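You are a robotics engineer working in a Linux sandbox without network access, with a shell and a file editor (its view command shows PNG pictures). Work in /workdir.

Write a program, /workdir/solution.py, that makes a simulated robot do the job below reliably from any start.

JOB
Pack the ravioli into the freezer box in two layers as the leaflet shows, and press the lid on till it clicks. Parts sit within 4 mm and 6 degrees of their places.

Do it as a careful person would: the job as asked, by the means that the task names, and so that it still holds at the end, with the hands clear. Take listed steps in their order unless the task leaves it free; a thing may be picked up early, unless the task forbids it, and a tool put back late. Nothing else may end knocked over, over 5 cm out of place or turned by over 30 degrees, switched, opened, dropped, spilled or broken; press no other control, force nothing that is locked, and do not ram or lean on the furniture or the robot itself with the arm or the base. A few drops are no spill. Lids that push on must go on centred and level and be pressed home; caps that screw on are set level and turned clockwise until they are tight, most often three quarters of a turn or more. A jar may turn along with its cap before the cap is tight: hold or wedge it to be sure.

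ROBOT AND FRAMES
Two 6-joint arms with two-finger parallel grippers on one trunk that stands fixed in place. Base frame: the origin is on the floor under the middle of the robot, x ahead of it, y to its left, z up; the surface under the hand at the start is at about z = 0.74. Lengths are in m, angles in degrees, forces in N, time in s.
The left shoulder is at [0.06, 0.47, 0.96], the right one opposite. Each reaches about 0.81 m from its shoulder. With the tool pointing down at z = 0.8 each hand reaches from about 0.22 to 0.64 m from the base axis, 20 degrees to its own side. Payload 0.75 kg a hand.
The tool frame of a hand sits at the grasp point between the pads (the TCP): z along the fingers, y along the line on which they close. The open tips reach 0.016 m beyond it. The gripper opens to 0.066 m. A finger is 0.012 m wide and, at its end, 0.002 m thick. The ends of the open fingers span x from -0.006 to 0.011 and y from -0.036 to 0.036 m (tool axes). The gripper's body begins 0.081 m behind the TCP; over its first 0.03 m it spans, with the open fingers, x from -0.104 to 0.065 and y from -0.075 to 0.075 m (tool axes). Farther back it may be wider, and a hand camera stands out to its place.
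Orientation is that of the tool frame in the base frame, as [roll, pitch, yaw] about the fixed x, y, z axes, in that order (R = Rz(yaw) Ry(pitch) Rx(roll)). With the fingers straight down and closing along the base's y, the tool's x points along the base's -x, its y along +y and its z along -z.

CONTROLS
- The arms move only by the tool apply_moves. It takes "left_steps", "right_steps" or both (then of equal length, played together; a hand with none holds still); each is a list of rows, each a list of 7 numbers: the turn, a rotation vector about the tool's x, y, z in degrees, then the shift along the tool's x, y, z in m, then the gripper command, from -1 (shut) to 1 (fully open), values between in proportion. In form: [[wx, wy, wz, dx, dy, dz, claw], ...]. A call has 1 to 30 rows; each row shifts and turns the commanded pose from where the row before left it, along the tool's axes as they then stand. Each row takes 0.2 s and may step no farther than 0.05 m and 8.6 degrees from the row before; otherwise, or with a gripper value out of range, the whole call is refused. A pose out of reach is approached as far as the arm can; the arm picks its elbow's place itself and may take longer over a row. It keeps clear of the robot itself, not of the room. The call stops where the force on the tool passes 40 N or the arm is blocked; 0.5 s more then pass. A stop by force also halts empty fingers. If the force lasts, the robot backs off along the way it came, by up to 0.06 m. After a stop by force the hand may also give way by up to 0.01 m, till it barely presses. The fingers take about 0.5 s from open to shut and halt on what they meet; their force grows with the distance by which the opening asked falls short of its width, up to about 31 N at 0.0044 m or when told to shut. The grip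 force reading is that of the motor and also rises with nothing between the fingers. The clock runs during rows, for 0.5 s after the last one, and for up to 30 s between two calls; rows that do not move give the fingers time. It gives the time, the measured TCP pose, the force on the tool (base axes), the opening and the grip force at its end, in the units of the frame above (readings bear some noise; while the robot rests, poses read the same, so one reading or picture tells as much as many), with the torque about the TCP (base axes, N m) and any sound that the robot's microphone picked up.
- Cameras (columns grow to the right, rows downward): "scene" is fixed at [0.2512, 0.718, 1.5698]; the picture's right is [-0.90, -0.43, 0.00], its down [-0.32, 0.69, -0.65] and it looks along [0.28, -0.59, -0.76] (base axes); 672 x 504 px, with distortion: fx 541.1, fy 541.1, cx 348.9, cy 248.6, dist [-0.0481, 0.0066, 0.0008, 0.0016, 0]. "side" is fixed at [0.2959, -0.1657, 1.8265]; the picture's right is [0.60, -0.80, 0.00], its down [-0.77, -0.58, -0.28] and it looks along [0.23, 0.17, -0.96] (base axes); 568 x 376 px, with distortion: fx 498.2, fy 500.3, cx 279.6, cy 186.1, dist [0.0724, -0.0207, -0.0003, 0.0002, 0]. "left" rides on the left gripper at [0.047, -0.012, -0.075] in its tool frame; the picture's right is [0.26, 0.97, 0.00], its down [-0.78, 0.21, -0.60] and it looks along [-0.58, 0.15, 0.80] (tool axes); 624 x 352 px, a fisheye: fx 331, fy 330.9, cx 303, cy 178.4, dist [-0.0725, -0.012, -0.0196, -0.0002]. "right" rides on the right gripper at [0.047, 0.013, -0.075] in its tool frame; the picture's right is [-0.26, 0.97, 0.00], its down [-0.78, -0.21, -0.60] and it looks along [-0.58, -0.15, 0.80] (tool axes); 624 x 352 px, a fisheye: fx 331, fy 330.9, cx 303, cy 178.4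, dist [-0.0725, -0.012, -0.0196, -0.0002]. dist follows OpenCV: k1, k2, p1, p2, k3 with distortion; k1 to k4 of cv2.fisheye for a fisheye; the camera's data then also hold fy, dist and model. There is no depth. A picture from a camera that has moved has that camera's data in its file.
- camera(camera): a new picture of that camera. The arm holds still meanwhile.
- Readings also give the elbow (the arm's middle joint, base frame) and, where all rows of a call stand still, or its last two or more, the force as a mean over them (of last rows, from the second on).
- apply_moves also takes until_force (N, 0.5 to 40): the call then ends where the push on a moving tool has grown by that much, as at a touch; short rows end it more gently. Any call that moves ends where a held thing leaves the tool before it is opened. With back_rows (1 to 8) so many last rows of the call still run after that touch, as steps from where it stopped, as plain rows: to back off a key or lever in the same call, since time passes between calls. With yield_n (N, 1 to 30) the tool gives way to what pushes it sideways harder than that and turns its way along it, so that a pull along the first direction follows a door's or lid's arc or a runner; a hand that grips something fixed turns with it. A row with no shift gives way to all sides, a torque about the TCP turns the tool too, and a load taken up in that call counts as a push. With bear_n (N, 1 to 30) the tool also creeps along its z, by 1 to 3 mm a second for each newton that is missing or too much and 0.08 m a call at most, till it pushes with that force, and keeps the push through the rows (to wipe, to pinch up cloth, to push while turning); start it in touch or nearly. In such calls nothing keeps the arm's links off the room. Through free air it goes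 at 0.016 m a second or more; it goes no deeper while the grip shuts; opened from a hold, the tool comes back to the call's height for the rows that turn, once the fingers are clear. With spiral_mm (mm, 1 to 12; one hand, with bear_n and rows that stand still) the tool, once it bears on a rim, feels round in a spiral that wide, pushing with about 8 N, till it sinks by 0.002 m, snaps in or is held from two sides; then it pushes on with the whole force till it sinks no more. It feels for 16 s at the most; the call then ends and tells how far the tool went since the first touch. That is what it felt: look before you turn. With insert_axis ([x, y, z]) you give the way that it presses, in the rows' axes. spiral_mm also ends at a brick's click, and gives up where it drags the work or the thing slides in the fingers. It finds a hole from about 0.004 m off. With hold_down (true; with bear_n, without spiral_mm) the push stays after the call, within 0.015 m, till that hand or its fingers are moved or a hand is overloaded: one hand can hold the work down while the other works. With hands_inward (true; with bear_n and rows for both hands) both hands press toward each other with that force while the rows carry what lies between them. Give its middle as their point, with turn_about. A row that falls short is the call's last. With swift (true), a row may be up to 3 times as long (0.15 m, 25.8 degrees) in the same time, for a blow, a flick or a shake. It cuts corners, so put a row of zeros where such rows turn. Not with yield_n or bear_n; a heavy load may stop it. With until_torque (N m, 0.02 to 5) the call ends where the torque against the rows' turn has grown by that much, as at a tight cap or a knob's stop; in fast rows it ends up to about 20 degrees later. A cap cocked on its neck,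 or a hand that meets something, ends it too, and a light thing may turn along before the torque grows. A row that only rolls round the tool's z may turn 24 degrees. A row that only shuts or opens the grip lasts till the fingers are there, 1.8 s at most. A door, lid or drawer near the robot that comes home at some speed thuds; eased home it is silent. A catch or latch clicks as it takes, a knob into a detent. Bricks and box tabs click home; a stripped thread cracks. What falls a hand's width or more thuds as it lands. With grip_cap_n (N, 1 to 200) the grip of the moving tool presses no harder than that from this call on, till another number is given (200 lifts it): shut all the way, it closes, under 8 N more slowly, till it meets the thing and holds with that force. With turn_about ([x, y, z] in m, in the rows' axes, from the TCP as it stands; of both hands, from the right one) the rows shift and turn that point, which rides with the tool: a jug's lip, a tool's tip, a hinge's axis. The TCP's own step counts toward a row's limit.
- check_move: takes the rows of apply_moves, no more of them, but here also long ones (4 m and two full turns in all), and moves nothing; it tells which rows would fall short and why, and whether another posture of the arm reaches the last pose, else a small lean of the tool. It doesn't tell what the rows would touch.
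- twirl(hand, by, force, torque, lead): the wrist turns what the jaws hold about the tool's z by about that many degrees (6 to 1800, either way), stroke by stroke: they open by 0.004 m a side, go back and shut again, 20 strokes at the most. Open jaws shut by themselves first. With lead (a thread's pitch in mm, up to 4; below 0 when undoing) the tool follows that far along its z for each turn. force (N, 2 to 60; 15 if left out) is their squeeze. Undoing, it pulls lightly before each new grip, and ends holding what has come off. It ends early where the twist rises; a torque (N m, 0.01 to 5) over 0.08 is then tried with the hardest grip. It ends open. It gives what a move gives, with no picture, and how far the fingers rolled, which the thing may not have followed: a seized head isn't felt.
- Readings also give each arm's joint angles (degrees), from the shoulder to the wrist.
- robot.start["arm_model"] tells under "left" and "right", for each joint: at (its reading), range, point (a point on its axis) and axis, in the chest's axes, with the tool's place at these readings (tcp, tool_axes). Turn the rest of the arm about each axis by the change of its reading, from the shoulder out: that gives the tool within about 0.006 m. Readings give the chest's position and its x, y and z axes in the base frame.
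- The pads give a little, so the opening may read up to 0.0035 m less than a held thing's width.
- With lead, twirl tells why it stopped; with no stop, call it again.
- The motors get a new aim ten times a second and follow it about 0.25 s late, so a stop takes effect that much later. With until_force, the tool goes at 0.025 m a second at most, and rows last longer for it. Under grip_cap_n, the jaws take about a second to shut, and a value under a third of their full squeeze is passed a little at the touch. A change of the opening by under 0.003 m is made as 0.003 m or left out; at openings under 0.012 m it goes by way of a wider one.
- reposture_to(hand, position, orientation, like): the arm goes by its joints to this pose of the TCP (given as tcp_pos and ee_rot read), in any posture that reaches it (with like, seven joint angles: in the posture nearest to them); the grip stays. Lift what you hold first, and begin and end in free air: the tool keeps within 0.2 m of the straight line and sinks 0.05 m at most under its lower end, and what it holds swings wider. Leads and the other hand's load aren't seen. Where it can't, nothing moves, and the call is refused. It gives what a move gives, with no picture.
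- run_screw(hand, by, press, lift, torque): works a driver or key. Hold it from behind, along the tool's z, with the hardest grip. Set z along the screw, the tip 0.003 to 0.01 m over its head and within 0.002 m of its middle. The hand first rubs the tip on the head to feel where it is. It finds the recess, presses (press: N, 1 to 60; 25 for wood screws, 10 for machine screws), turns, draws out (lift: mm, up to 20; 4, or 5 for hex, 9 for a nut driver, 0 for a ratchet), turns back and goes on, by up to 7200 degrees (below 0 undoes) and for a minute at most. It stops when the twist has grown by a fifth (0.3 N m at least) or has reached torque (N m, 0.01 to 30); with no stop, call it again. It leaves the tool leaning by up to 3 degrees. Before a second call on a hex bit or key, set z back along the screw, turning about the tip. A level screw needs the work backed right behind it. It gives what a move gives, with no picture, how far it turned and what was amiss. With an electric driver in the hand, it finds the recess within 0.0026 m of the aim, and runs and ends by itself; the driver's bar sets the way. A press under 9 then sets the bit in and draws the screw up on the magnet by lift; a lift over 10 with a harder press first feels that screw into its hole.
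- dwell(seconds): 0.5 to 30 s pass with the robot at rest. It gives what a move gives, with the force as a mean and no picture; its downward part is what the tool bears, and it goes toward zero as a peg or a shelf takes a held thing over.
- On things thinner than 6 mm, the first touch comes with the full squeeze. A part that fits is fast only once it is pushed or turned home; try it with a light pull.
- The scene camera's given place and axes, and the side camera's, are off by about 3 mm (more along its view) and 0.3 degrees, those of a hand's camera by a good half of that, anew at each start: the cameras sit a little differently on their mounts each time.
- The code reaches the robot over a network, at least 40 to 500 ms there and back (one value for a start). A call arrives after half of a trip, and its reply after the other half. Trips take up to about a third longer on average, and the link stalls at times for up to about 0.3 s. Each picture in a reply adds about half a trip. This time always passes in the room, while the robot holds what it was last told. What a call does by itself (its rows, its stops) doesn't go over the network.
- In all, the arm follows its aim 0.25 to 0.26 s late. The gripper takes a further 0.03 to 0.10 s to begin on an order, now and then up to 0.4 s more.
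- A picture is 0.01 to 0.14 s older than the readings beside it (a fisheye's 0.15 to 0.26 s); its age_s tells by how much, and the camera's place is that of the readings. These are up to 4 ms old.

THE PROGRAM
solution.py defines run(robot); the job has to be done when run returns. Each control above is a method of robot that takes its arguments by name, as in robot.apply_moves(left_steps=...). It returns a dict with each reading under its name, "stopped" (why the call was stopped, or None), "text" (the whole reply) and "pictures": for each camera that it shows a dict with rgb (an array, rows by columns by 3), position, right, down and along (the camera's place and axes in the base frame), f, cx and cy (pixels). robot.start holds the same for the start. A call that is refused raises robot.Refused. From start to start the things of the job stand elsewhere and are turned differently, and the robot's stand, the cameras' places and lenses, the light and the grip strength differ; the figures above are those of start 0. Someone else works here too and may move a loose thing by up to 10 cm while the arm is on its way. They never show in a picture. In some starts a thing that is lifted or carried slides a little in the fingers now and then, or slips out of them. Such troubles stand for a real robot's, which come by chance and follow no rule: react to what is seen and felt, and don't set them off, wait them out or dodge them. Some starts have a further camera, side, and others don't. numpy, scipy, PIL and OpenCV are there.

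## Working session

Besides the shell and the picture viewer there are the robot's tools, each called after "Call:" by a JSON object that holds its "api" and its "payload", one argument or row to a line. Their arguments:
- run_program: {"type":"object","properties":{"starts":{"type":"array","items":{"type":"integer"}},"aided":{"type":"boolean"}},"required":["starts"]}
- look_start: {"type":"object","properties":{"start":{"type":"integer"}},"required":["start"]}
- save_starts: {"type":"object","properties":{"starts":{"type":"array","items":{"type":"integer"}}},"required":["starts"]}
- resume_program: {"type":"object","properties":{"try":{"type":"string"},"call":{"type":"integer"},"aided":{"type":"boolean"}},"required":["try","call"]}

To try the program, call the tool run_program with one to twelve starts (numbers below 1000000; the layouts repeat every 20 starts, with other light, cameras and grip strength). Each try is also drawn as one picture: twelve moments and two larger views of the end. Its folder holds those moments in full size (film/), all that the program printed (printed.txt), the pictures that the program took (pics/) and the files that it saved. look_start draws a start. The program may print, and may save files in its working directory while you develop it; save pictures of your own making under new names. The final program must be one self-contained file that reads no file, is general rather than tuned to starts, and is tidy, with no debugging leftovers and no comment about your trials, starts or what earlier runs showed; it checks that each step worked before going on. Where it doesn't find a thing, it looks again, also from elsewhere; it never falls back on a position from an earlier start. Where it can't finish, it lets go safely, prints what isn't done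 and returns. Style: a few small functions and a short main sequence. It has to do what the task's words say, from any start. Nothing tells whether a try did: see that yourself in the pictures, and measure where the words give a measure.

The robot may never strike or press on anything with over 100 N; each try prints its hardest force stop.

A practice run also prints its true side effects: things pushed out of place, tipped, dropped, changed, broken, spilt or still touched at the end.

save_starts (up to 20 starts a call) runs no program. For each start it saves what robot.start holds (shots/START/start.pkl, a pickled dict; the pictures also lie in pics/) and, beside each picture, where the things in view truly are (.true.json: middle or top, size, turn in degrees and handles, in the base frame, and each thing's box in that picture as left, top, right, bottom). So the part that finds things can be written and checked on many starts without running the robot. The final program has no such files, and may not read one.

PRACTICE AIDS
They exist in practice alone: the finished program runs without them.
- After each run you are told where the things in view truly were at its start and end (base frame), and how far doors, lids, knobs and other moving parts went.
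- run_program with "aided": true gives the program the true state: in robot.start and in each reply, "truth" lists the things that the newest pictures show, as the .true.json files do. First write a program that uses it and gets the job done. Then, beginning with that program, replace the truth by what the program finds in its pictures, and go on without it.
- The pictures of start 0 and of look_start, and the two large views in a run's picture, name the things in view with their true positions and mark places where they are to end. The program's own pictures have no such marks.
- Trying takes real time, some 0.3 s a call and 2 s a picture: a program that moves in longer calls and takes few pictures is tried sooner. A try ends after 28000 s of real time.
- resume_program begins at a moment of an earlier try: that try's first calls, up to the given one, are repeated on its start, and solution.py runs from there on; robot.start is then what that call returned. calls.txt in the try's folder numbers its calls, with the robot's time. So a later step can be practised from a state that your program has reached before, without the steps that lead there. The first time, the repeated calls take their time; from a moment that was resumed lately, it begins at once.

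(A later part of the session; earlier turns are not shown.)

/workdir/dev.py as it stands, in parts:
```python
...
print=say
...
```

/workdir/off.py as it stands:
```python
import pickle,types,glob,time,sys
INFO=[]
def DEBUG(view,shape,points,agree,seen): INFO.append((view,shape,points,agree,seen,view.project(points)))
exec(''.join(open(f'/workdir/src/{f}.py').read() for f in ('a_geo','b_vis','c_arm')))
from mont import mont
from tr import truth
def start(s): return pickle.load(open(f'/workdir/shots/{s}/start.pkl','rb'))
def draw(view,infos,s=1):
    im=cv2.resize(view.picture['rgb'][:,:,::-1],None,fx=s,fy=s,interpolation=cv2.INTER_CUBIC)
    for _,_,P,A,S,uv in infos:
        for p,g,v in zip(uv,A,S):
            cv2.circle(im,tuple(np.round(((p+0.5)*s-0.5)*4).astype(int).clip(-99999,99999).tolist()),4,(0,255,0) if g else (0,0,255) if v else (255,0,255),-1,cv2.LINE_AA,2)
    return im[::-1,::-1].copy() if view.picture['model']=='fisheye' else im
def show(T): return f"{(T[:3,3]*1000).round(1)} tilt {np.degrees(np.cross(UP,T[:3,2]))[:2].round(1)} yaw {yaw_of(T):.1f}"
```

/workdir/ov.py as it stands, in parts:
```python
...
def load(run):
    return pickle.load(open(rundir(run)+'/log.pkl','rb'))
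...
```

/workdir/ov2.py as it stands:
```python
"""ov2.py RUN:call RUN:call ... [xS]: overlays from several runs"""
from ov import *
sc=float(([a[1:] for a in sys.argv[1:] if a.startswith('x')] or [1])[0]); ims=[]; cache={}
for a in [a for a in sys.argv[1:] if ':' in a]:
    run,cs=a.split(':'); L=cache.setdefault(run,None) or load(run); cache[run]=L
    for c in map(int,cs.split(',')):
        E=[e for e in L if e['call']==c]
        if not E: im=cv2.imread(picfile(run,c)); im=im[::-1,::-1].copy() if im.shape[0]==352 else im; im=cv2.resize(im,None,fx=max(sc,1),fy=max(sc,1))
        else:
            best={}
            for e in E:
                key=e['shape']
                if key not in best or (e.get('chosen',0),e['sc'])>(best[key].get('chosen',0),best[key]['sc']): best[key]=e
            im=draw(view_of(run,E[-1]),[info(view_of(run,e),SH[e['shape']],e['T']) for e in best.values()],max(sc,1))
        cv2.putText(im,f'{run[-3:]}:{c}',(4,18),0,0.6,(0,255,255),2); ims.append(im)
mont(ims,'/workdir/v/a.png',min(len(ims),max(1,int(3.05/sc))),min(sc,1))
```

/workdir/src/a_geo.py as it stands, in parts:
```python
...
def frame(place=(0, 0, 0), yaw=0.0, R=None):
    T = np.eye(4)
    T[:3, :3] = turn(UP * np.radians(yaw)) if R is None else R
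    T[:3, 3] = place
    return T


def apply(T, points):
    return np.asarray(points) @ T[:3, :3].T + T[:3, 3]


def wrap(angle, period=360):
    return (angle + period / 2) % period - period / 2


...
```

View /workdir/v/a.png

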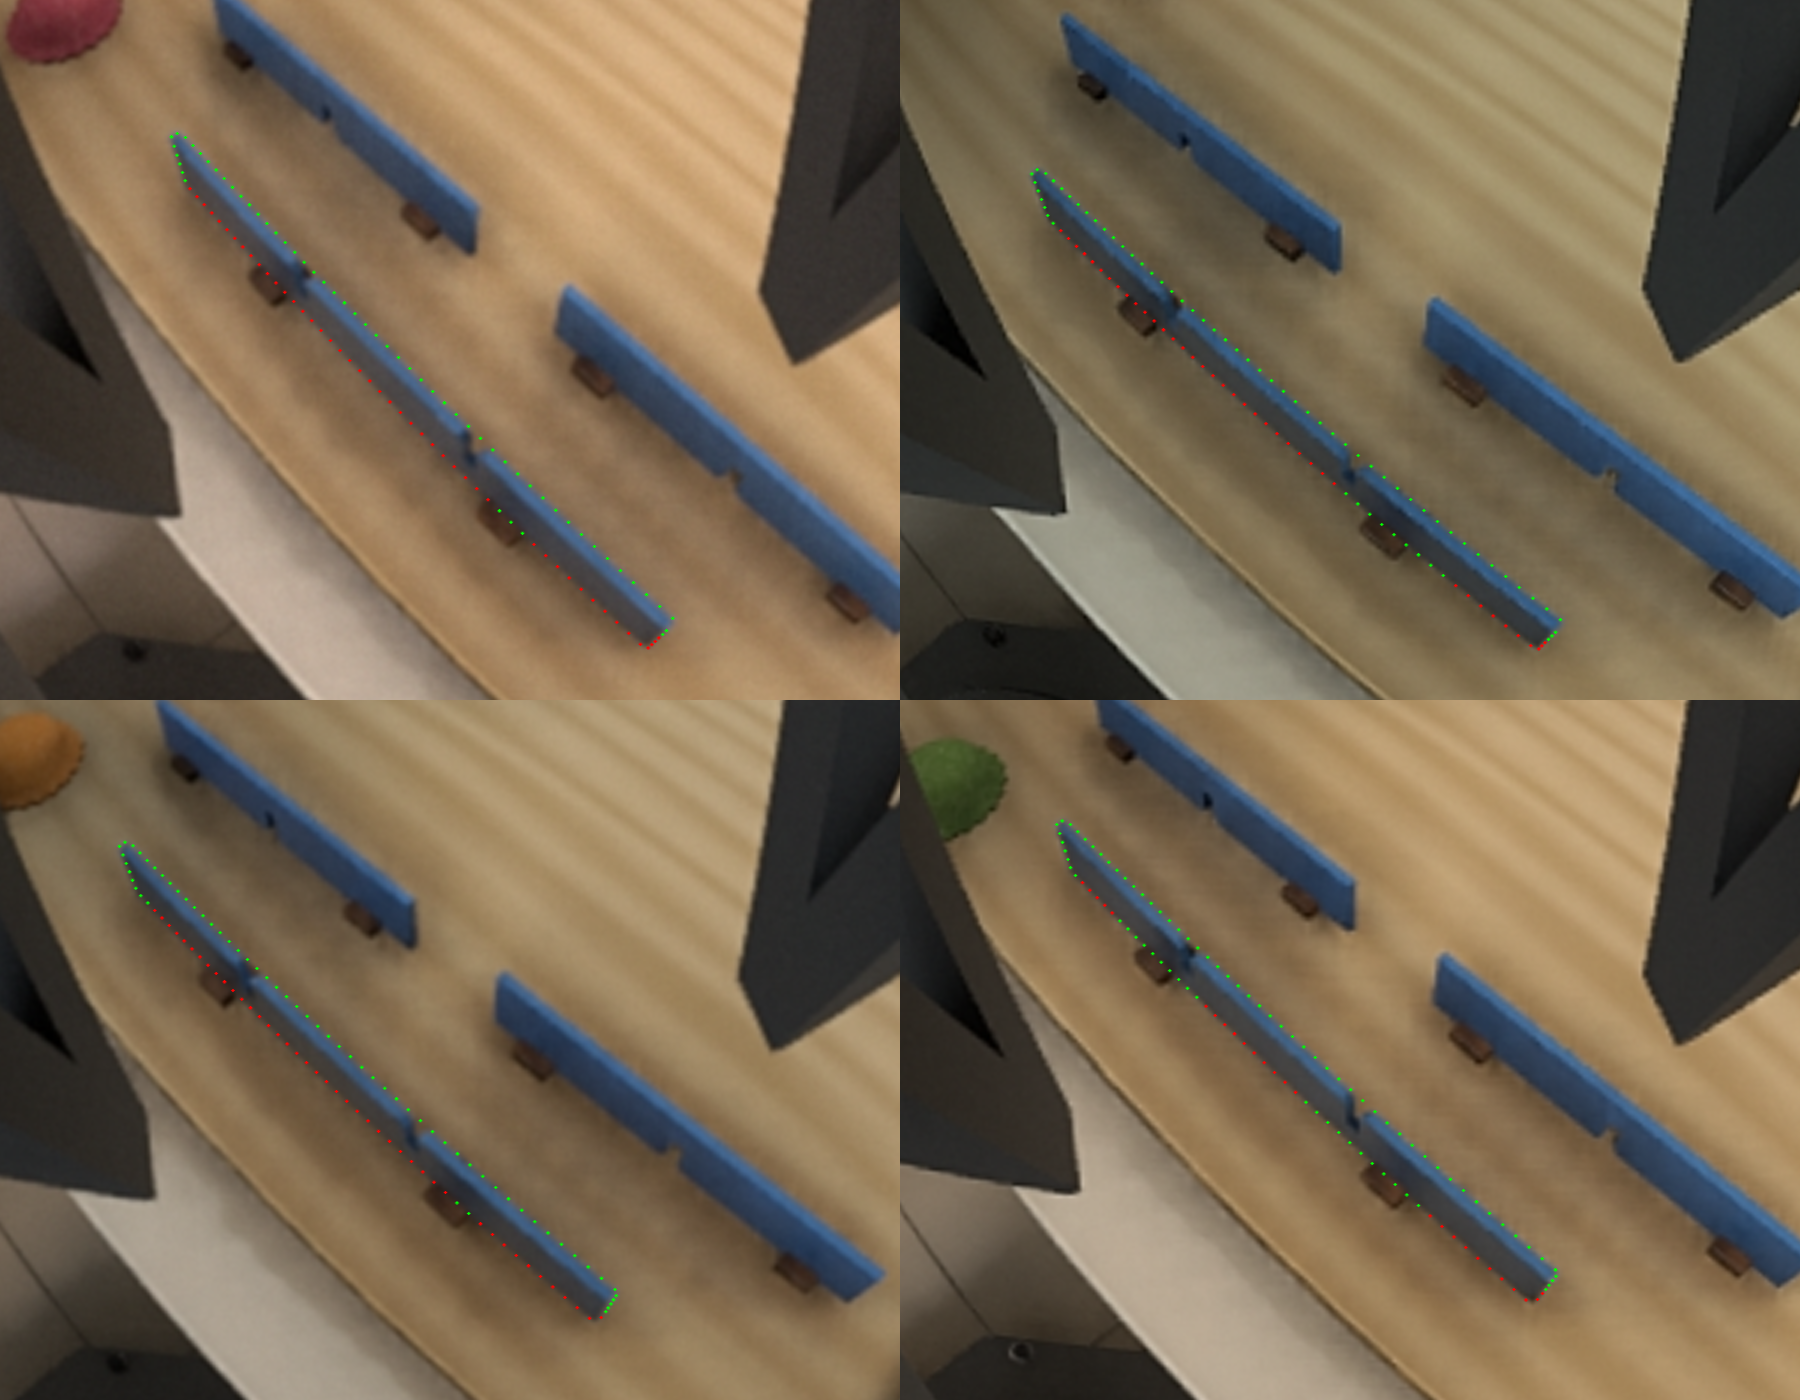

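```bash
cd /workdir; python3 ov2.py 017_start100:442 017_start101:404,107 017_start110:420,122 017_start118:404,406,433,109
```

```text
(no output)
```

View /workdir/v/a.png

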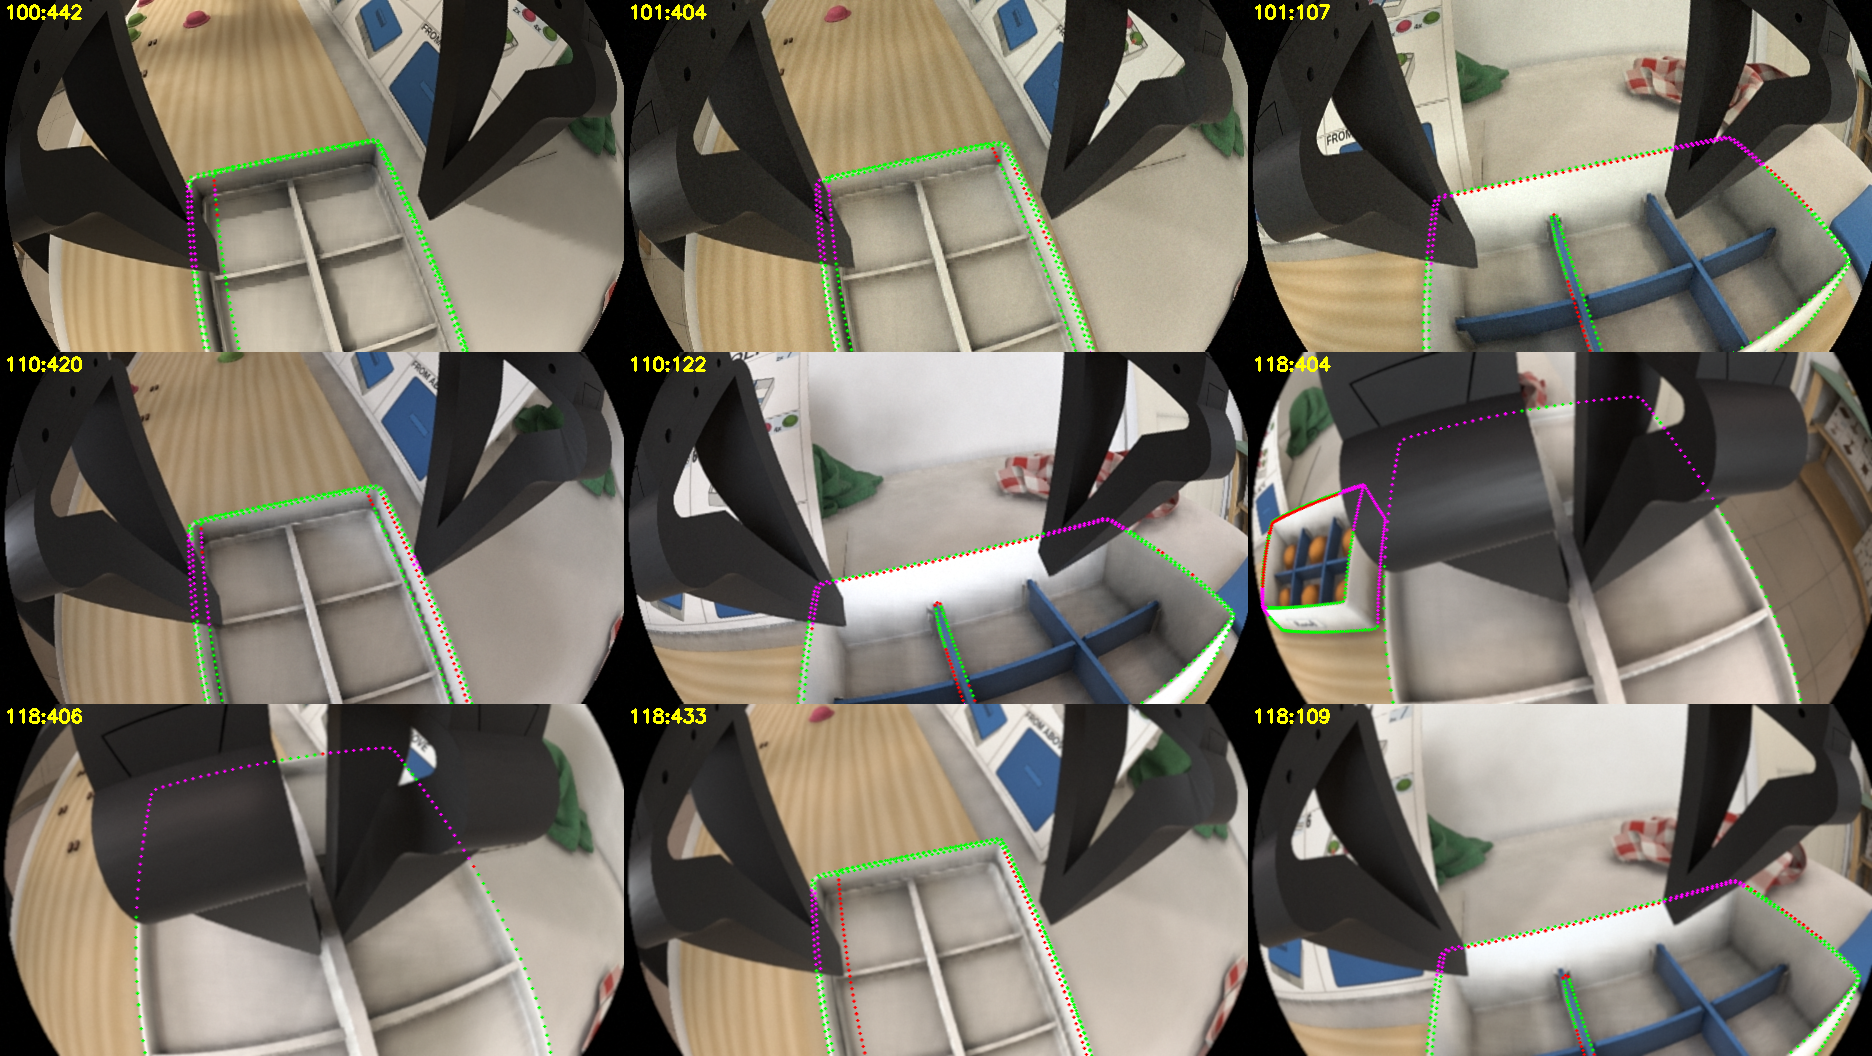

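```bash
cd /workdir; cat > t30.py <<'E'
from ov import *
run=sys.argv[1]; L=load(run); done=set()
for e in L:
    if int(sys.argv[2])<=e['call']<=int(sys.argv[3]) and e['call'] not in done:
        done.add(e['call']); print(e['call'],e['shape'],[(t['name'][:9],(np.array(t['centre'])*1000).round().astype(int).tolist(),t['yaw'],t['tilt']) for t in e['truth'] or [] if 'box' in t['name']])
E
python3 t30.py 017_start118 385 560; awk '/mv#414/{f=1} f' runs/017_start118/dev.txt | cut -c1-190 | head -32
```

```text
385 orange raviolo [('freezer b', [568, -259, 779], -93.0, 0), ('box shelf', [397, -210, 765], -88.0, 0)]
392 box [('freezer b', [568, -259, 779], -93.0, 0), ('box shelf', [397, -210, 765], -88.0, 0)]
394 shelf [('freezer b', [568, -259, 779], -93.0, 0), ('box shelf', [397, -210, 765], -88.0, 0)]
396 shelf [('freezer b', [568, -259, 779], -93.0, 0), ('box shelf', [397, -210, 765], -88.0, 0)]
398 shelf [('freezer b', [568, -259, 779], -93.0, 0), ('box shelf', [397, -210, 765], -88.0, 0)]
402 shelf [('freezer b', [568, -259, 779], -93.0, 0), ('box shelf', [398, -207, 797], -88.0, 1)]
404 shelf [('freezer b', [568, -259, 779], -93.0, 0), ('box shelf', [427, -511, 912], 179.0, 1)]
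406 shelf [('freezer b', [568, -259, 779], -93.0, 0), ('box shelf', [571, -261, 848], -93.0, 8)]
418 shelf [('freezer b', [558, -261, 779], -92.0, 0), ('box shelf', [427, -514, 914], 178.0, 1)]
420 shelf [('freezer b', [558, -261, 779], -92.0, 0), ('box shelf', [426, -515, 914], 179.0, 1)]
422 shelf [('freezer b', [558, -261, 779], -92.0, 0), ('box shelf', [562, -258, 848], -93.0, 7)]
433 box [('freezer b', [558, -262, 779], -93.0, 0), ('box shelf', [558, -261, 791], -92.0, 0)]
436 box [('freezer b', [558, -262, 779], -93.0, 0), ('box shelf', [558, -261, 791], -92.0, 0)]
438 shelf [('freezer b', [558, -262, 779], -93.0, 0), ('box shelf', [558, -261, 791], -92.0, 0)]
440 shelf [('freezer b', [558, -262, 779], -93.0, 0), ('box shelf', [558, -261, 791], -92.0, 0)]
443 shelf [('freezer b', [558, -262, 779], -93.0, 0), ('box shelf', [558, -261, 791], -92.0, 0)]
445 shelf [('freezer b', [558, -262, 779], -93.0, 0), ('box shelf', [558, -261, 791], -92.0, 0)]
449 shelf [('freezer b', [566, -262, 779], -93.0, 0), ('box shelf', [566, -262, 819], -93.0, 0)]
451 shelf [('freezer b', [566, -262, 779], -93.0, 0), ('box shelf', [434, -517, 912], -2.0, 2)]
453 shelf [('freezer b', [566, -262, 779], -93.0, 0), ('box shelf', [560, -245, 850], 88.0, 8)]
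465 shelf [('freezer b', [566, -261, 779], -93.0, 0), ('box shelf', [435, -517, 920], -2.0, 1)]
467 shelf [('freezer b', [566, -261, 779], -93.0, 0), ('box shelf', [444, -518, 919], -2.0, 0)]
469 shelf [('freezer b', [566, -261, 779], -93.0, 0), ('box shelf', [566, -253, 851], 87.0, 7)]
480 box [('freezer b', [565, -261, 779], -93.0, 0), ('box shelf', [564, -259, 791], 87.0, 0)]
483 box [('freezer b', [565, -261, 779], -93.0, 0), ('box shelf', [564, -259, 791], 87.0, 0)]
485 shelf [('freezer b', [565, -261, 779], -93.0, 0), ('box shelf', [564, -259, 791], 87.0, 0)]
487 shelf [('freezer b', [565, -261, 779], -93.0, 0), ('box shelf', [564, -259, 791], 87.0, 0)]
490 shelf [('freezer b', [565, -261, 779], -93.0, 0), ('box shelf', [564, -259, 791], 87.0, 0)]
492 shelf [('freezer b', [565, -261, 779], -93.0, 0), ('box shelf', [564, -259, 791], 87.0, 0)]
496 shelf [('freezer b', [574, -261, 779], -94.0, 0), ('box shelf', [575, -261, 819], 86.0, 0)]
498 shelf [('freezer b', [574, -261, 779], -94.0, 0), ('box shelf', [437, -518, 914], 178.0, 1)]
500 shelf [('freezer b', [574, -261, 779], -94.0, 0), ('box shelf', [569, -246, 853], -93.0, 8)]
512 shelf [('freezer b', [578, -259, 779], -94.0, 0), ('box shelf', [437, -516, 921], 177.0, 1)]
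514 shelf [('freezer b', [578, -259, 779], -94.0, 0), ('box shelf', [453, -515, 919], 177.0, 0)]
516 shelf [('freezer b', [578, -259, 779], -94.0, 0), ('box shelf', [581, -252, 849], -94.0, 8)]
528 shelf [('freezer b', [578, -260, 779], -94.0, 0), ('box shelf', [447, -511, 920], 177.0, 10)]
530 shelf [('freezer b', [578, -260, 779], -94.0, 0), ('box shelf', [451, -515, 920], 177.0, 9)]
532 shelf [('freezer b', [578, -260, 779], -94.0, 0), ('box shelf', [578, -269, 851], 86.0, 9)]
544 shelf [('freezer b', [580, -260, 779], -94.0, 0), ('box shelf', [447, -514, 920], 176.0, 20)]
546 shelf [('freezer b', [580, -260, 779], -94.0, 0), ('box shelf', [451, -513, 922], 177.0, 19)]
548 shelf [('freezer b', [580, -260, 779], -94.0, 0), ('box shelf', [580, -268, 848], 86.0, 8)]
      mv#414 r to [ 559.  -258.   789.1] hd 86.9 lean -1.0 roll -0.0 off [ 3.5  1.4 12. ] r[ 0.6 -1.   0. ] F[-7.3, -3.7, 31.4] st 0.00
the shelf does not go down
      mv#415 r to [ 562.6 -256.5  855. ] hd 86.9 lean -0.3 roll -1.0 off [-13.6  -3.3 -39.7] r[-1.5  4.7  0.8] F[-1.0, -0.1, -3.4] st 0.20
      mv#416 l to [410.5 381.6 959. ] hd -14.2 lean -0.0 roll 0.0 off [-0.5  0.5 -4.3] r[-0.1  0.5  0.2] F[0.0, -0.1, 1.9] st 0.00
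      mv#417 r to [ 421.  -511.8  912. ] hd -1.8 lean -0.0 roll 0.0 off [-2.5  0.7  0.9] r[ 0.4 -0.1 -0.1] F[4.5, -0.5, -1.7] st 0.00
   hand#418 shelf sc 0.59 d[ 0.  -0.1 -0.5] r[ 0. -0. -0.]
   hand#418 shelf sc 0.59 d[ 0.7 -0.1 -0.7] r[ 0.1 -0.2 -0. ]
   spot#418 box  [ 553.4 -256.1  752. ] t[-0. -0.] y87.1 [0.64, 0.64, 0.65, 0.53, 0.64, 0.34, 0.5, 0.45, 0.52, 0.29] inn[-6.1  0.1 -0.4] TRUE [ 558 -261  779] y-92 t0 E[-1.1 -0.2 -0.1  3.3  
      mv#419 r to [ 416.4 -512.4  912. ] hd -1.6 lean -0.0 roll 0.0 off [ 0.7 -0.   0.2] r[-0.  -0.1 -0.2] F[4.6, -0.3, -1.2] st 0.00
   hand#420 shelf sc 0.57 d[ 0.1 -0.  -0.1] r[ 0.  0. -0.]
   hand#420 shelf sc 0.59 d[ 0.6 -0.1 -0.2] r[ 0.  -0.2 -0. ]
   spot#420 box  [ 553.3 -256.5  752. ] t[-0. -0.] y87.1 [0.67, 0.67, 0.67, 0.53, 0.67, 0.66, 0.32, 0.51, 0.48, 0.52] inn[-0.1 -0.8 -0.2] TRUE [ 558 -261  779] y-92 t0 E[-1.1 -0.2 -0.1  3.3 
      mv#421 r to [ 555.1 -254.4  851.5] hd 86.8 lean 4.0 roll -7.0 off [-1.2 -2.  -6. ] r[-0.9  0.9 -0.1] F[-0.3, -0.4, 0.1] st 0.00
   hand#422 shelf sc 0.57 d[-0.2  0.2  0.2] r[-0.1 -0.4  0.1]
   hand#422 shelf sc 0.57 d[0.4 0.2 0.2] r[-0.1 -0.7  0.1]
      mv#423 r to [ 555.2 -254.5  836.7] hd 86.9 lean 3.6 roll -7.0 off [-0.1  0.5 -0.8] r[ 0.  -0.1 -0. ] F[1.2, 0.3, -0.3] st 0.00
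      mv#424 r to [ 555.2 -254.5  822.7] hd 86.9 lean 3.6 roll -7.0 off [0.3 0.4 1.3] r[-0.  -0.1  0. ] F[-0.3, -0.3, 1.4] st 0.00
      mv#425 r to [ 548.1 -261.6  807.4] hd 87.2 lean -1.4 roll -0.0 off [1.  0.1 1.9] r[-0.1 -0.2  0.2] F[-6.0, -3.1, -0.4] st 0.00
      mv#426 r to [ 550.7 -260.1  796.4] hd 87.2 lean -1.4 roll -0.0 off [ 0.8  1.1 -0.4] r[-0. -0. -0.] F[-5.2, -3.5, 0.4] st 0.00
      mv#427 r to [ 550.7 -260.1  793.4] hd 87.2 lean -1.4 roll -0.0 off [-1.4 -0.5 -3. ] r[-0.   0.2 -0.1] F[3.0, 1.8, -1.0] st 0.00
      mv#428 r to [ 550.7 -260.1  793.4] hd 87.2 lean -1.4 roll -0.0 off [ 0.4 -1.   0.4] r[-0.2 -0.  -0. ] F[-2.2, -0.4, -2.3] st 0.00
      mv#429 r to [ 550.7 -260.1  788.4] hd 87.2 lean -1.4 roll -0.0 off [-0.7  0.4  0.7] r[0.3 0.1 0.3] F[0.4, -0.2, 1.2] st 0.00
   grip#430 right 0.0152 {} -> w 0.0151 F 0.0 at [ 549.3 -259.2  787.8] hd 87.4 lean -0.9 roll 0.1
      mv#431 r to [ 549.3 -259.2  877.8] hd 87.4 lean -0.9 roll 0.1 off [ 0.1  0.  -0.2] r[-0.1  0.   0. ] F[1.6, -0.3, -2.5] st 0.12
   grip#432 right 0.0660 {} -> w 0.066 F 0.0 at [ 550.2 -258.8  882.3] hd 87.4 lean -0.9 roll -0.0
   spot#433 box  [ 550.2 -258.5  751.9] t[-0. -0.] y87.2 [0.62, 0.62, 0.63, 0.57, 0.47, 0.39, 0.31, 0.4, 0.33, 0.13] inn[-3.5 -1.8 -0.2] TRUE [ 558 -261  791] y-92 t0 E[-1.  -0.2 -0.1  3.3  
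   spot#433 shelf  [ 562.3 -241.7  778.3] t[ 0. -0.] y87.2 [0.62, 0.62, 0.63, 0.4, 0.17, 0.14, 0.37, 0.45] inn[12.4 18.   0.6] TRUE [ 558 -261  791] y-92 t0 E[-1.1 -0.2 -0.   3.3  2.5  3.5]
misfit shelf [ 17.3 -11.2   0.4] t[-0. -0.] y0.0
the shelf is off its place
      mv#434 l to [410.5 381.6 959. ] hd -14.2 lean -0.0 roll 0.0 off [-0.9 -0.4  2.2] r[-0.2 -0.5 -0.1] F[-0.4, 0.2, -2.0] st 0.00
      mv#435 r to [ 484.7 -286.7  905. ] hd 23.3 lean -0.0 roll 0.0 off [-0.3 -0.5 -2.7] r[-0.1 -0.2  0.2] F[6.0, 3.0, 0.0] st 0.00
   spot#436 box  [ 550.4 -259.7  752. ] t[ 0. -0.] y87.5 [0.76, 0.76, 0.76, 0.76, 0.4, 0.45, 0.31, 0.31, 0.4, 0.38] inn[ 0.2 -1.3 -0. ] TRUE [ 558 -261  791] y-92 t0 E[-1.1 -0.2 -0.1  3.3  2
```

```bash
cd /workdir; grep -B7 -A9 "slipped" runs/017_start104/dev.txt | cut -c1-210; grep -n "out of reach" -B8 runs/017_start109/dev.txt | head -30 | cut -c1-200
```

```text
   spot#120 orange raviolo  [599.  118.8 751.8] t[1.  1.9] y1.0 [1.0] inn[-0.7 -0.7 -0.4] TRUE [600 121 761] y-29 t0
      mv#121 l to [599.  118.8 759.1] hd -19.0 lean 25.0 roll 0.0 off [ 0.4  0.9 -0.4] r[-0.2  0.3 -0.3] F[0.6, -0.2, 1.4] st 0.25
   grip#122 left 0.0000 {'grip_cap_n': 3} -> w 0.0316 F 4.1 at [599.4 119.5 758. ] hd -19.2 lean 25.0 roll 0.1
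      mv#123 l to [599.4 119.5 788. ] hd -19.2 lean 25.0 roll 0.1 off [-1.6 -0.8 -3.4] r[ 0.2  0.6 -0. ] F[0.6, 0.0, -2.1] st 0.26
   hand#124 orange raviolo sc 0.74 d[-0.4  0.1  0.6] r[ 0.  0. -0.]
   hand#124 orange raviolo sc 0.91 d[-1.2  0.3  2.1] r[ 0.  -1.8 -0. ]
   !! call 125 stopped: stopped in row 7 (left hand): the held thing left the tool; the commanded pose is now the measured one
the orange raviolo slipped out of the fingers
   grip#126 left 0.0050 {} -> w 0.0061 F 0.0 at [556.2  91.5 856.2] hd -23.8 lean 24.7 roll 0.0
      mv#127 l to [556.2  91.5 858.2] hd -23.8 lean 24.7 roll 0.0 off [ 0.5 -0.9  4.6] r[-0.2 -0.   0.1] F[-0.7, -0.5, -2.4] st 0.03
   grip#128 left 0.0660 {} -> w 0.066 F 0.1 at [556.8  90.  863.9] hd -23.7 lean 24.8 roll -0.2
      mv#129 l to [414.3 300.8 959. ] hd -25.5 lean -0.0 roll 0.0 off [-0.8 -0.1  2.7] r[-1.1 -0.9 -0.2] F[4.5, -2.3, -0.1] st 0.00
      mv#130 r to [ 475.2 -363.5  905. ] hd 14.4 lean -0.0 roll 0.0 off [ 0.1 -0.7 -4.1] r[-0.2  0.4 -0.2] F[-4.0, -1.4, 0.5] st 0.00
   spot#131 box  [ 545.3 -345.4  751.8] t[0. 0.] y91.5 [0.9] inn[ 0.6  0.3 -0.5] TRUE [ 543 -345  779] y-89 t0 E[ 1.1 -0.  -0.2 -3.1 -0.4 -0.4]
      mv#132 r to [ 476.1 -363.1  904.8] hd 14.4 lean -0.0 roll 0.0 off [-0.   0.3  1.1] r[-0.1  0.1 -0.1] F[1.3, 0.7, -2.0] st 0.00
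      mv#133 l to [501.2 134.3 905. ] hd -37.3 lean -0.0 roll 0.0 off [ 2.   2.  -4.1] r[ 0.6  0.4 -0. ] F[-5.4, 5.4, -1.1] st 0.75
   spot#134 orange raviolo  [597.9 118.6 752. ] t[0. 0.] y-3.8 [0.0, 0.0, 1.0] inn[40.2 28.6 -1.4] TRUE [598 121 761] y-34 t0
--
   grip#365 right 0.0400 {} -> w 0.0405 F 0.0 at [347.5 -54.7 807.3] hd -39.9 lean -16.3 roll -0.5
      mv#366 r to [348.  -51.3 777.2] hd -40.4 lean -17.0 roll 0.0 off [-0.4  0.5  1.8] r[-0.4  0.3 -0. ] F[-0.6, -0.3, 1.2] st 0.00
   spot#367 orange raviolo  [347.9 -51.4 752. ] t[-0. -0.] y-16.8 [0.97] inn[-0.1 -0.1  0.2] TRUE [346 -50 761] y-24 t0
      mv#368 r to [347.9 -51.4 759.3] hd -40.8 lean -17.0 roll 0.0 off [1.9 0.4 1.3] r[ 0.2 -0.1  0.2] F[-0.5, 0.1, 2.1] st 0.00
      mv#369 r to [347.9 -51.4 759.3] hd -40.8 lean -17.0 roll 0.0 off [ 1.2 -0.3 -1.5] r[ 0.2 -0.1 -0.2] F[3.5, 2.1, 1.0] st 0.00
   grip#370 right 0.0000 {'grip_cap_n': 3} -> w 0.0313 F 3.7 at [348.7 -51.5 757.8] hd -41.2 lean -17.3 roll 0.2
   !! call 371 stopped: stopped in row 5 (right hand): the held thing left the tool; the commanded pose is now the measured one
the orange raviolo slipped out of the fingers
   grip#372 right 0.0172 {} -> w 0.0173 F 0.0 at [350.2 -49.6 792.6] hd -40.7 lean -16.7 roll 0.8
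      mv#373 r to [350.2 -49.6 855. ] hd -40.7 lean -16.7 roll 0.8 off [ -1.9  -2.8 -12.8] r[-0.9  0.6 -0.3] F[0.1, 0.9, -2.7] st 0.00
   grip#374 right 0.0660 {} -> w 0.066 F 0.1 at [348.2 -52.5 842.8] hd -41.0 lean -16.6 roll -0.2
      mv#375 l to [414.3 300.8 959. ] hd -25.5 lean -0.0 roll 0.0 off [-0.3  0.6 -6.1] r[ 0.4  0.6 -0.1] F[-3.7, 2.7, -1.1] st 0.00
      mv#376 r to [ 476.9 -360.3  905. ] hd 14.7 lean -0.0 roll 0.0 off [-2.1  0.7 -3.8] r[0.6 1.1 0.1] F[3.3, 0.3, -0.7] st 0.00
   spot#377 box  [ 546.9 -342.   751.9] t[0. 0.] y91.5 [0.89] inn[ 0.8  0.1 -0.2] TRUE [ 544 -341  779] y-89 t0 E[ 1.1 -0.  -0.1 -3.  -0.5 -0.1]
      mv#378 r to [ 309.2 -108.   905. ] hd 55.4 lean -0.0 roll 0.0 off [ 3.5 -0.8 -1.1] r[-0.7 -1.1  0.1] F[-1.9, -2.5, -0.1] st 0.00
   spot#379 orange raviolo  [350.3 -52.3 752. ] t[-0.  0.] y-16.8 [1.0] inn[ 0.7 -3.2 -0. ] TRUE [348 -51 761] y-23 t0
misfit orange raviolo [232.7 157.1  -4. ] t[-0.  0.] y-108.2
120-   grip#93 right 0.0000 {'grip_cap_n': 31} -> w 0.0022 F 33.3 at [393.7  61.7 760.5] hd -90.2 lean -14.9 roll -0.1
121-      mv#94 r to [393.7  61.7 790.5] hd -90.2 lean -14.9 roll -0.1 off [-0.2  0.3 -0.3] r[-0.3  0.2  0. ] F[1.9, 1.3, -3.6] st 0.73
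122-   hand#95 short divider sc 0.56 d[ 0.1 -0.2 -0.1] r[ 0.  0. -0.]
123-   hand#95 short divider sc 0.58 d[-0.2 -0.2 -1.3] r[ 0.1  1.3 -0.1]
124-      mv#97 r to [ 592.5 -262.1  833.8] hd -180.4 lean -14.9 roll 0.0 off [-3.7  3.6 -0.9] r[ 1.1  0.2 -0. ] F[0.3, 1.0, 1.6] st 0.83
125-   hand#98 short divider sc 0.40 d[-0.   0.1  0. ] r[ 0.  0. -0.]
126-   hand#98 short divider sc 0.39 d[-0.4  0.   0.2] r[ 0.   0.2 -0. ]
127-   spot#98 box  [ 551.5 -292.6  751.4] t[ 0.1 -0.1] y89.7 [0.7, 0.65, 0.68, 0.2, 0.35, 0.47, 0.23, 0.4, 0.33, 0.22] inn[-0.3 -0.   0.2] TRUE [ 553 -296  779] y-90 t0 E[ 0.1  0.  -0.3  0.8  0.5 -2.
128:the box is out of reach
--
131-      mv#102 r to [ 484.3 -316.9  905. ] hd 19.8 lean -0.0 roll 0.0 off [-1.   0.7  0.9] r[ 0.2 -0.4 -0.2] F[5.4, 2.5, -0.8] st 0.00
132-   hand#103 short divider sc 0.45 d[-0. -0.  0.] r[ 0.  0. -0.]
133-   hand#103 short divider sc 0.45 d[-0.  -0.   0.3] r[ 0.1  0.3 -0. ]
134-   spot#103 box  [ 552.  -292.1  751.9] t[-0. -0.] y89.8 [0.72, 0.72, 0.72, 0.55, 0.57, 0.54, 0.57, 0.5, 0.38, 0.35] inn[ 0.4  0.5 -0.2] TRUE [ 553 -296  779] y-90 t0 E[ 0.1  0.  -0.3  0.8  0.5 -2
135-      mv#105 r to [ 592.6 -261.5  834.4] hd -180.3 lean -14.9 roll 0.0 off [-0.1 -1.7 -0.3] r[-0.2  0.4  0.2] F[-0.1, 0.3, 1.5] st 0.84
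136-   hand#106 short divider sc 0.49 d[-0.  0.  0.] r[ 0. -0.  0.]
137-   hand#106 short divider sc 0.47 d[-0.5 -0.   0.3] r[ 0.1 -0.6  0. ]
138-   spot#106 box  [ 551.6 -292.4  751.9] t[-0. -0.] y89.6 [0.81] inn[-0.3 -0.5 -0.1] TRUE [ 553 -296  779] y-90 t0 E[ 0.1  0.  -0.3  0.8  0.5 -2.2]
139:the box is out of reach
--
142-      mv#110 r to [ 484.4 -316.7  905. ] hd 19.9 lean -0.0 roll 0.0 off [-1.   0.9  1.2] r[ 0.4 -0.2 -0.1] F[5.1, 2.3, 0.4] st 0.00
143-   hand#111 short divider sc 0.46 d[-0. -0.  0.] r[ 0.  0. -0.]
144-   hand#111 short divider sc 0.46 d[ 0.1 -0.1  0.3] r[0.1 0.3 0. ]
145-   spot#111 box  [ 551.9 -292.5  751.9] t[-0. -0.] y89.7 [0.72, 0.72, 0.72, 0.59, 0.54, 0.54, 0.59, 0.44, 0.4, 0.49] inn[ 0.2 -0.1 -0.2] TRUE [ 553 -296  779] y-90 t0 E[ 0.1  0.  -0.3  0.8  0.5 -2
146-      mv#113 r to [ 592.6 -261.9  834.4] hd -180.4 lean -14.9 roll 0.1 off [-0.1 -0.7  0.5] r[-0.4  0.3 -0.1] F[1.1, 1.0, 1.1] st 0.83
147-   hand#114 short divider sc 0.50 d[-0. -0.  0.] r[ 0. -0.  0.]
148-   hand#114 short divider sc 0.49 d[-0.5 -0.   0.3] r[ 0.1 -0.8  0. ]
149-   spot#114 box  [ 551.5 -292.6  751.8] t[-0. -0.] y89.6 [0.79] inn[-0.2 -0.  -0.3] TRUE [ 553 -296  779] y-90 t0 E[ 0.1  0.  -0.3  0.8  0.5 -2.2]
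150:the box is out of reach
--
```

```bash
cd /workdir; cat > rv.py <<'E'
"""rv.py RUN: true offsets of the ravioli from their cells, whenever they change"""
from ov import *
def offs(T):
    B=[t for t in T or [] if t['name']=='freezer box']
    if not B: return {}
    b=frame(np.array(B[0]['centre'])*(1,1,0),wrap(B[0]['yaw']-90,180)+90); out={}
    for t in T:
        p=apply(inv(b),t['centre'])*1000
        if 'raviol' in t['name'] and abs(p[0])<95 and abs(p[1])<65 and p[2]<815:
            up=p[2]>778; c=np.array([np.clip(round(p[0]/62),-1,1)*(61.3 if up else 62),np.sign(p[1])*(31.2 if up else 32)])
            out[(int(up),int(np.clip(round(p[0]/62),-1,1)),int(np.sign(p[1])))]=(p[:2]-c,t['tilt'])
    return out
if __name__=='__main__':
  for run in sys.argv[1:]:
    L=load(run); last={}; seen=set(); print('==',run)
    for e in L:
        if e['call'] in seen: continue
        seen.add(e['call']); o=offs(e['truth']); ch=[k for k in o if k in last and norm(o[k][0]-last[k][0])>1.9]; new=[k for k in o if k not in last]
        if ch or new: print(e['call'],e['shape'],' '.join(f"{'NEW' if k in new else 'MOVED'}{k}:{o[k][0].round(1)}"+(f"t{o[k][1]}" if o[k][1] else '') for k in new+ch))
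        for k in new+ch: last[k]=o[k]
E
python3 rv.py 017_start100 017_start101 017_start103 017_start104 017_start106 017_start110 017_start118; grep -h "misfit orange" runs/017_start10[014]/dev.txt
```

```text
== 017_start100
166 box NEW(0, -1, -1):[ 0. -0.]
207 box NEW(0, -1, 1):[-0.5 -1.1]
249 box NEW(0, 0, -1):[ 0. -1.]
289 box NEW(0, 0, 1):[2. 0.]
335 box NEW(0, 1, -1):[2.6 0.1]
357 orange raviolo NEW(1, 1, -1):[4.7 0.2]
367 box MOVED(0, 1, -1):[-0. -1.]
408 box NEW(0, 1, 1):[-2.  1.]
474 shelf MOVED(0, 0, 1):[-6.  8.] MOVED(0, 0, -1):[-1.  2.] MOVED(0, 1, 1):[-6.  5.] MOVED(0, -1, 1):[ 6. -8.] MOVED(0, -1, -1):[ 0. 11.]t32
491 shelf MOVED(0, 1, -1):[-1. -3.] MOVED(0, -1, 1):[ 4. -5.]
506 shelf MOVED(0, -1, -1):[1. 8.]
521 box MOVED(0, -1, -1):[1. 6.]
539 shelf MOVED(0, 1, -1):[-1. -5.] MOVED(0, -1, 1):[ 5. -3.] MOVED(0, -1, -1):[1. 2.]
== 017_start101
157 box NEW(0, -1, -1):[-1.  1.]
198 box NEW(0, -1, 1):[0. 0.]
241 box NEW(0, 0, -1):[-1.  1.]
287 box NEW(0, 0, 1):[0. 1.]
334 box NEW(0, 1, -1):[-0.  0.]
378 box NEW(0, 1, 1):[-0.  1.]
424 box MOVED(0, -1, -1):[-3.4 -0.1] MOVED(0, 1, 1):[-2.6  1. ] MOVED(0, 0, -1):[-3.5  0.9] MOVED(0, 0, 1):[-2.6  1. ] MOVED(0, -1, 1):[-3.6 -0.1]
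== 017_start103
145 box NEW(0, -1, -1):[0.5 1.9]
195 box NEW(0, -1, 1):[0.4 1.9]
237 box NEW(0, 0, -1):[-1.5  1. ]
278 box NEW(0, 0, 1):[-0.5 -2. ]
318 box NEW(0, 1, -1):[0.5 2.1]
362 box NEW(0, 1, 1):[1.4 1.1]
388 box MOVED(0, 1, -1):[1.6 0.1]
408 box MOVED(0, 1, 1):[-0.2  2.2] MOVED(0, -1, -1):[-1.9  0.7] MOVED(0, -1, 1):[-3.2  1.7] MOVED(0, 1, -1):[0.1 2.1]
== 017_start104
170 box NEW(0, -1, -1):[-0.6  0.1]
207 box NEW(0, -1, 1):[-2.5 -0.9]
245 box NEW(0, 0, -1):[-0.6  0. ]
290 box NEW(0, 0, 1):[-0.5 -1. ]
335 box NEW(0, 1, -1):[1.5 0.9]
397 box NEW(0, 1, 1):[1.6 0.9]
472 box MOVED(0, -1, 1):[-4.9  0.4]
== 017_start106
152 box NEW(0, -1, -1):[ 0.1 -1.2]
191 box NEW(0, -1, 1):[-0.7 -1.2]
232 box NEW(0, 0, -1):[-1.2 -2.1]
271 box NEW(0, 0, 1):[-1.6 -1. ]
314 box NEW(0, 1, -1):[0.7 1.2]
353 box NEW(0, 1, 1):[1.4 0.4]
== 017_start110
177 box NEW(0, -1, -1):[-0.5  1.9]
221 box NEW(0, -1, 1):[-0.1 -1.1]
264 box NEW(0, 0, -1):[1.1 0. ]
311 box NEW(0, 0, 1):[1.8 1.1] MOVED(0, -1, -1):[2.  0.9] MOVED(0, 0, -1):[ 3.2 -0.9] MOVED(0, -1, 1):[ 1.9 -1.1]
351 box NEW(0, 1, -1):[1.6 0.1]
394 box NEW(0, 1, 1):[-1.6  1.1]
420 box MOVED(0, -1, 1):[0.4 1.9]
== 017_start118
167 box NEW(0, -1, -1):[-0.4 -0.3]
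207 box NEW(0, -1, 1):[-0.7 -0.2]
253 box NEW(0, 0, -1):[-2.3 -0.2]
297 box NEW(0, 0, 1):[0.3 0.1]
344 box NEW(0, 1, -1):[0.7 0.2]
392 box NEW(0, 1, 1):[0.4 0.3]
418 shelf MOVED(0, 0, -1):[-0.8 -2. ] MOVED(0, -1, -1):[-0.8 -2.2] MOVED(0, 1, -1):[ 2.2 -1.8] MOVED(0, -1, 1):[-0.  -3.1]
433 box MOVED(0, -1, -1):[ 0.8 -4.3]
449 shelf MOVED(0, -1, -1):[-0.3 -2.3] MOVED(0, 0, 1):[ 1.4 -1.9] MOVED(0, 1, 1):[ 1.5 -1.6]
496 shelf MOVED(0, 0, -1):[ 0.2 -0.1] MOVED(0, -1, -1):[ 0.1 -0.4] MOVED(0, 0, 1):[0.7 1.1] MOVED(0, 1, -1):[3.3 1.5] MOVED(0, 1, 1):[0.7 2.5]
528 shelf MOVED(0, -1, -1):[-4.2  3.3] MOVED(0, 0, 1):[-4.5  3.8] MOVED(0, 1, -1):[ 3.5 -1.5] MOVED(0, 1, 1):[1.9 0.5] MOVED(0, -1, 1):[-7.8  5.2]
misfit orange raviolo [ 0.4 -0.8 -0.2] t[-0.   0.1] y-163.8
misfit orange raviolo [ 0.  -0.5 -0.2] t[-0.   0.1] y-17.8
misfit orange raviolo [ 1.4 -1.1 -0.2] t[-0.   0.1] y-147.6
misfit orange raviolo [-0.5  0.2 -0.3] t[-0.   0.1] y-14.1
misfit orange raviolo [ 2.6 -1.1 -0.4] t[0.  0.1] y-96.8
misfit orange raviolo [ 3.3 -1.6 -0.2] t[0. 0.] y-96.6
misfit orange raviolo [ 0.  -0.2 -0.3] t[0. 0.] y-93.7
misfit orange raviolo [-1.7  1.7 -0.3] t[0. 0.] y-102.2
misfit orange raviolo [-0.7  2.4 -0.1] t[0. 0.] y-102.4
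misfit orange raviolo [-0.7  0.1 -0.3] t[-0.  0.] y-118.4
misfit orange raviolo [ 0.1  0.5 -0.2] t[-0.  0.] y-69.3
misfit orange raviolo [-0.9 -0.2 -0.2] t[-0.1  0.1] y-134.2
misfit orange raviolo [-1.1 -0.2 -0.2] t[-0.   0.1] y-103.5
misfit orange raviolo [-0.1 -1.2 -0.3] t[-0.1  0. ] y-76.1
misfit orange raviolo [ 0.2  0.1 -0.2] t[-0.  0.] y-118.5
misfit orange raviolo [-0.4 -0.3 -0.2] t[-0.  0.] y-155.7
misfit orange raviolo [-2.  -1.  -0.2] t[-0.  0.] y-91.0
misfit orange raviolo [ 0.   0.1 -0.2] t[-0.1  0. ] y-61.0
misfit orange raviolo [ 0.2 -0.3 -0.3] t[-0.1  0. ] y-121.0
misfit orange raviolo [ 0.8 -0.1 -0.2] t[-0.1  0. ] y-20.2
misfit orange raviolo [232.7 157.1  -4. ] t[-0.  0.] y-108.2
misfit orange raviolo [ 0.9  0.3 -0.2] t[-0. -0.] y-112.0
```

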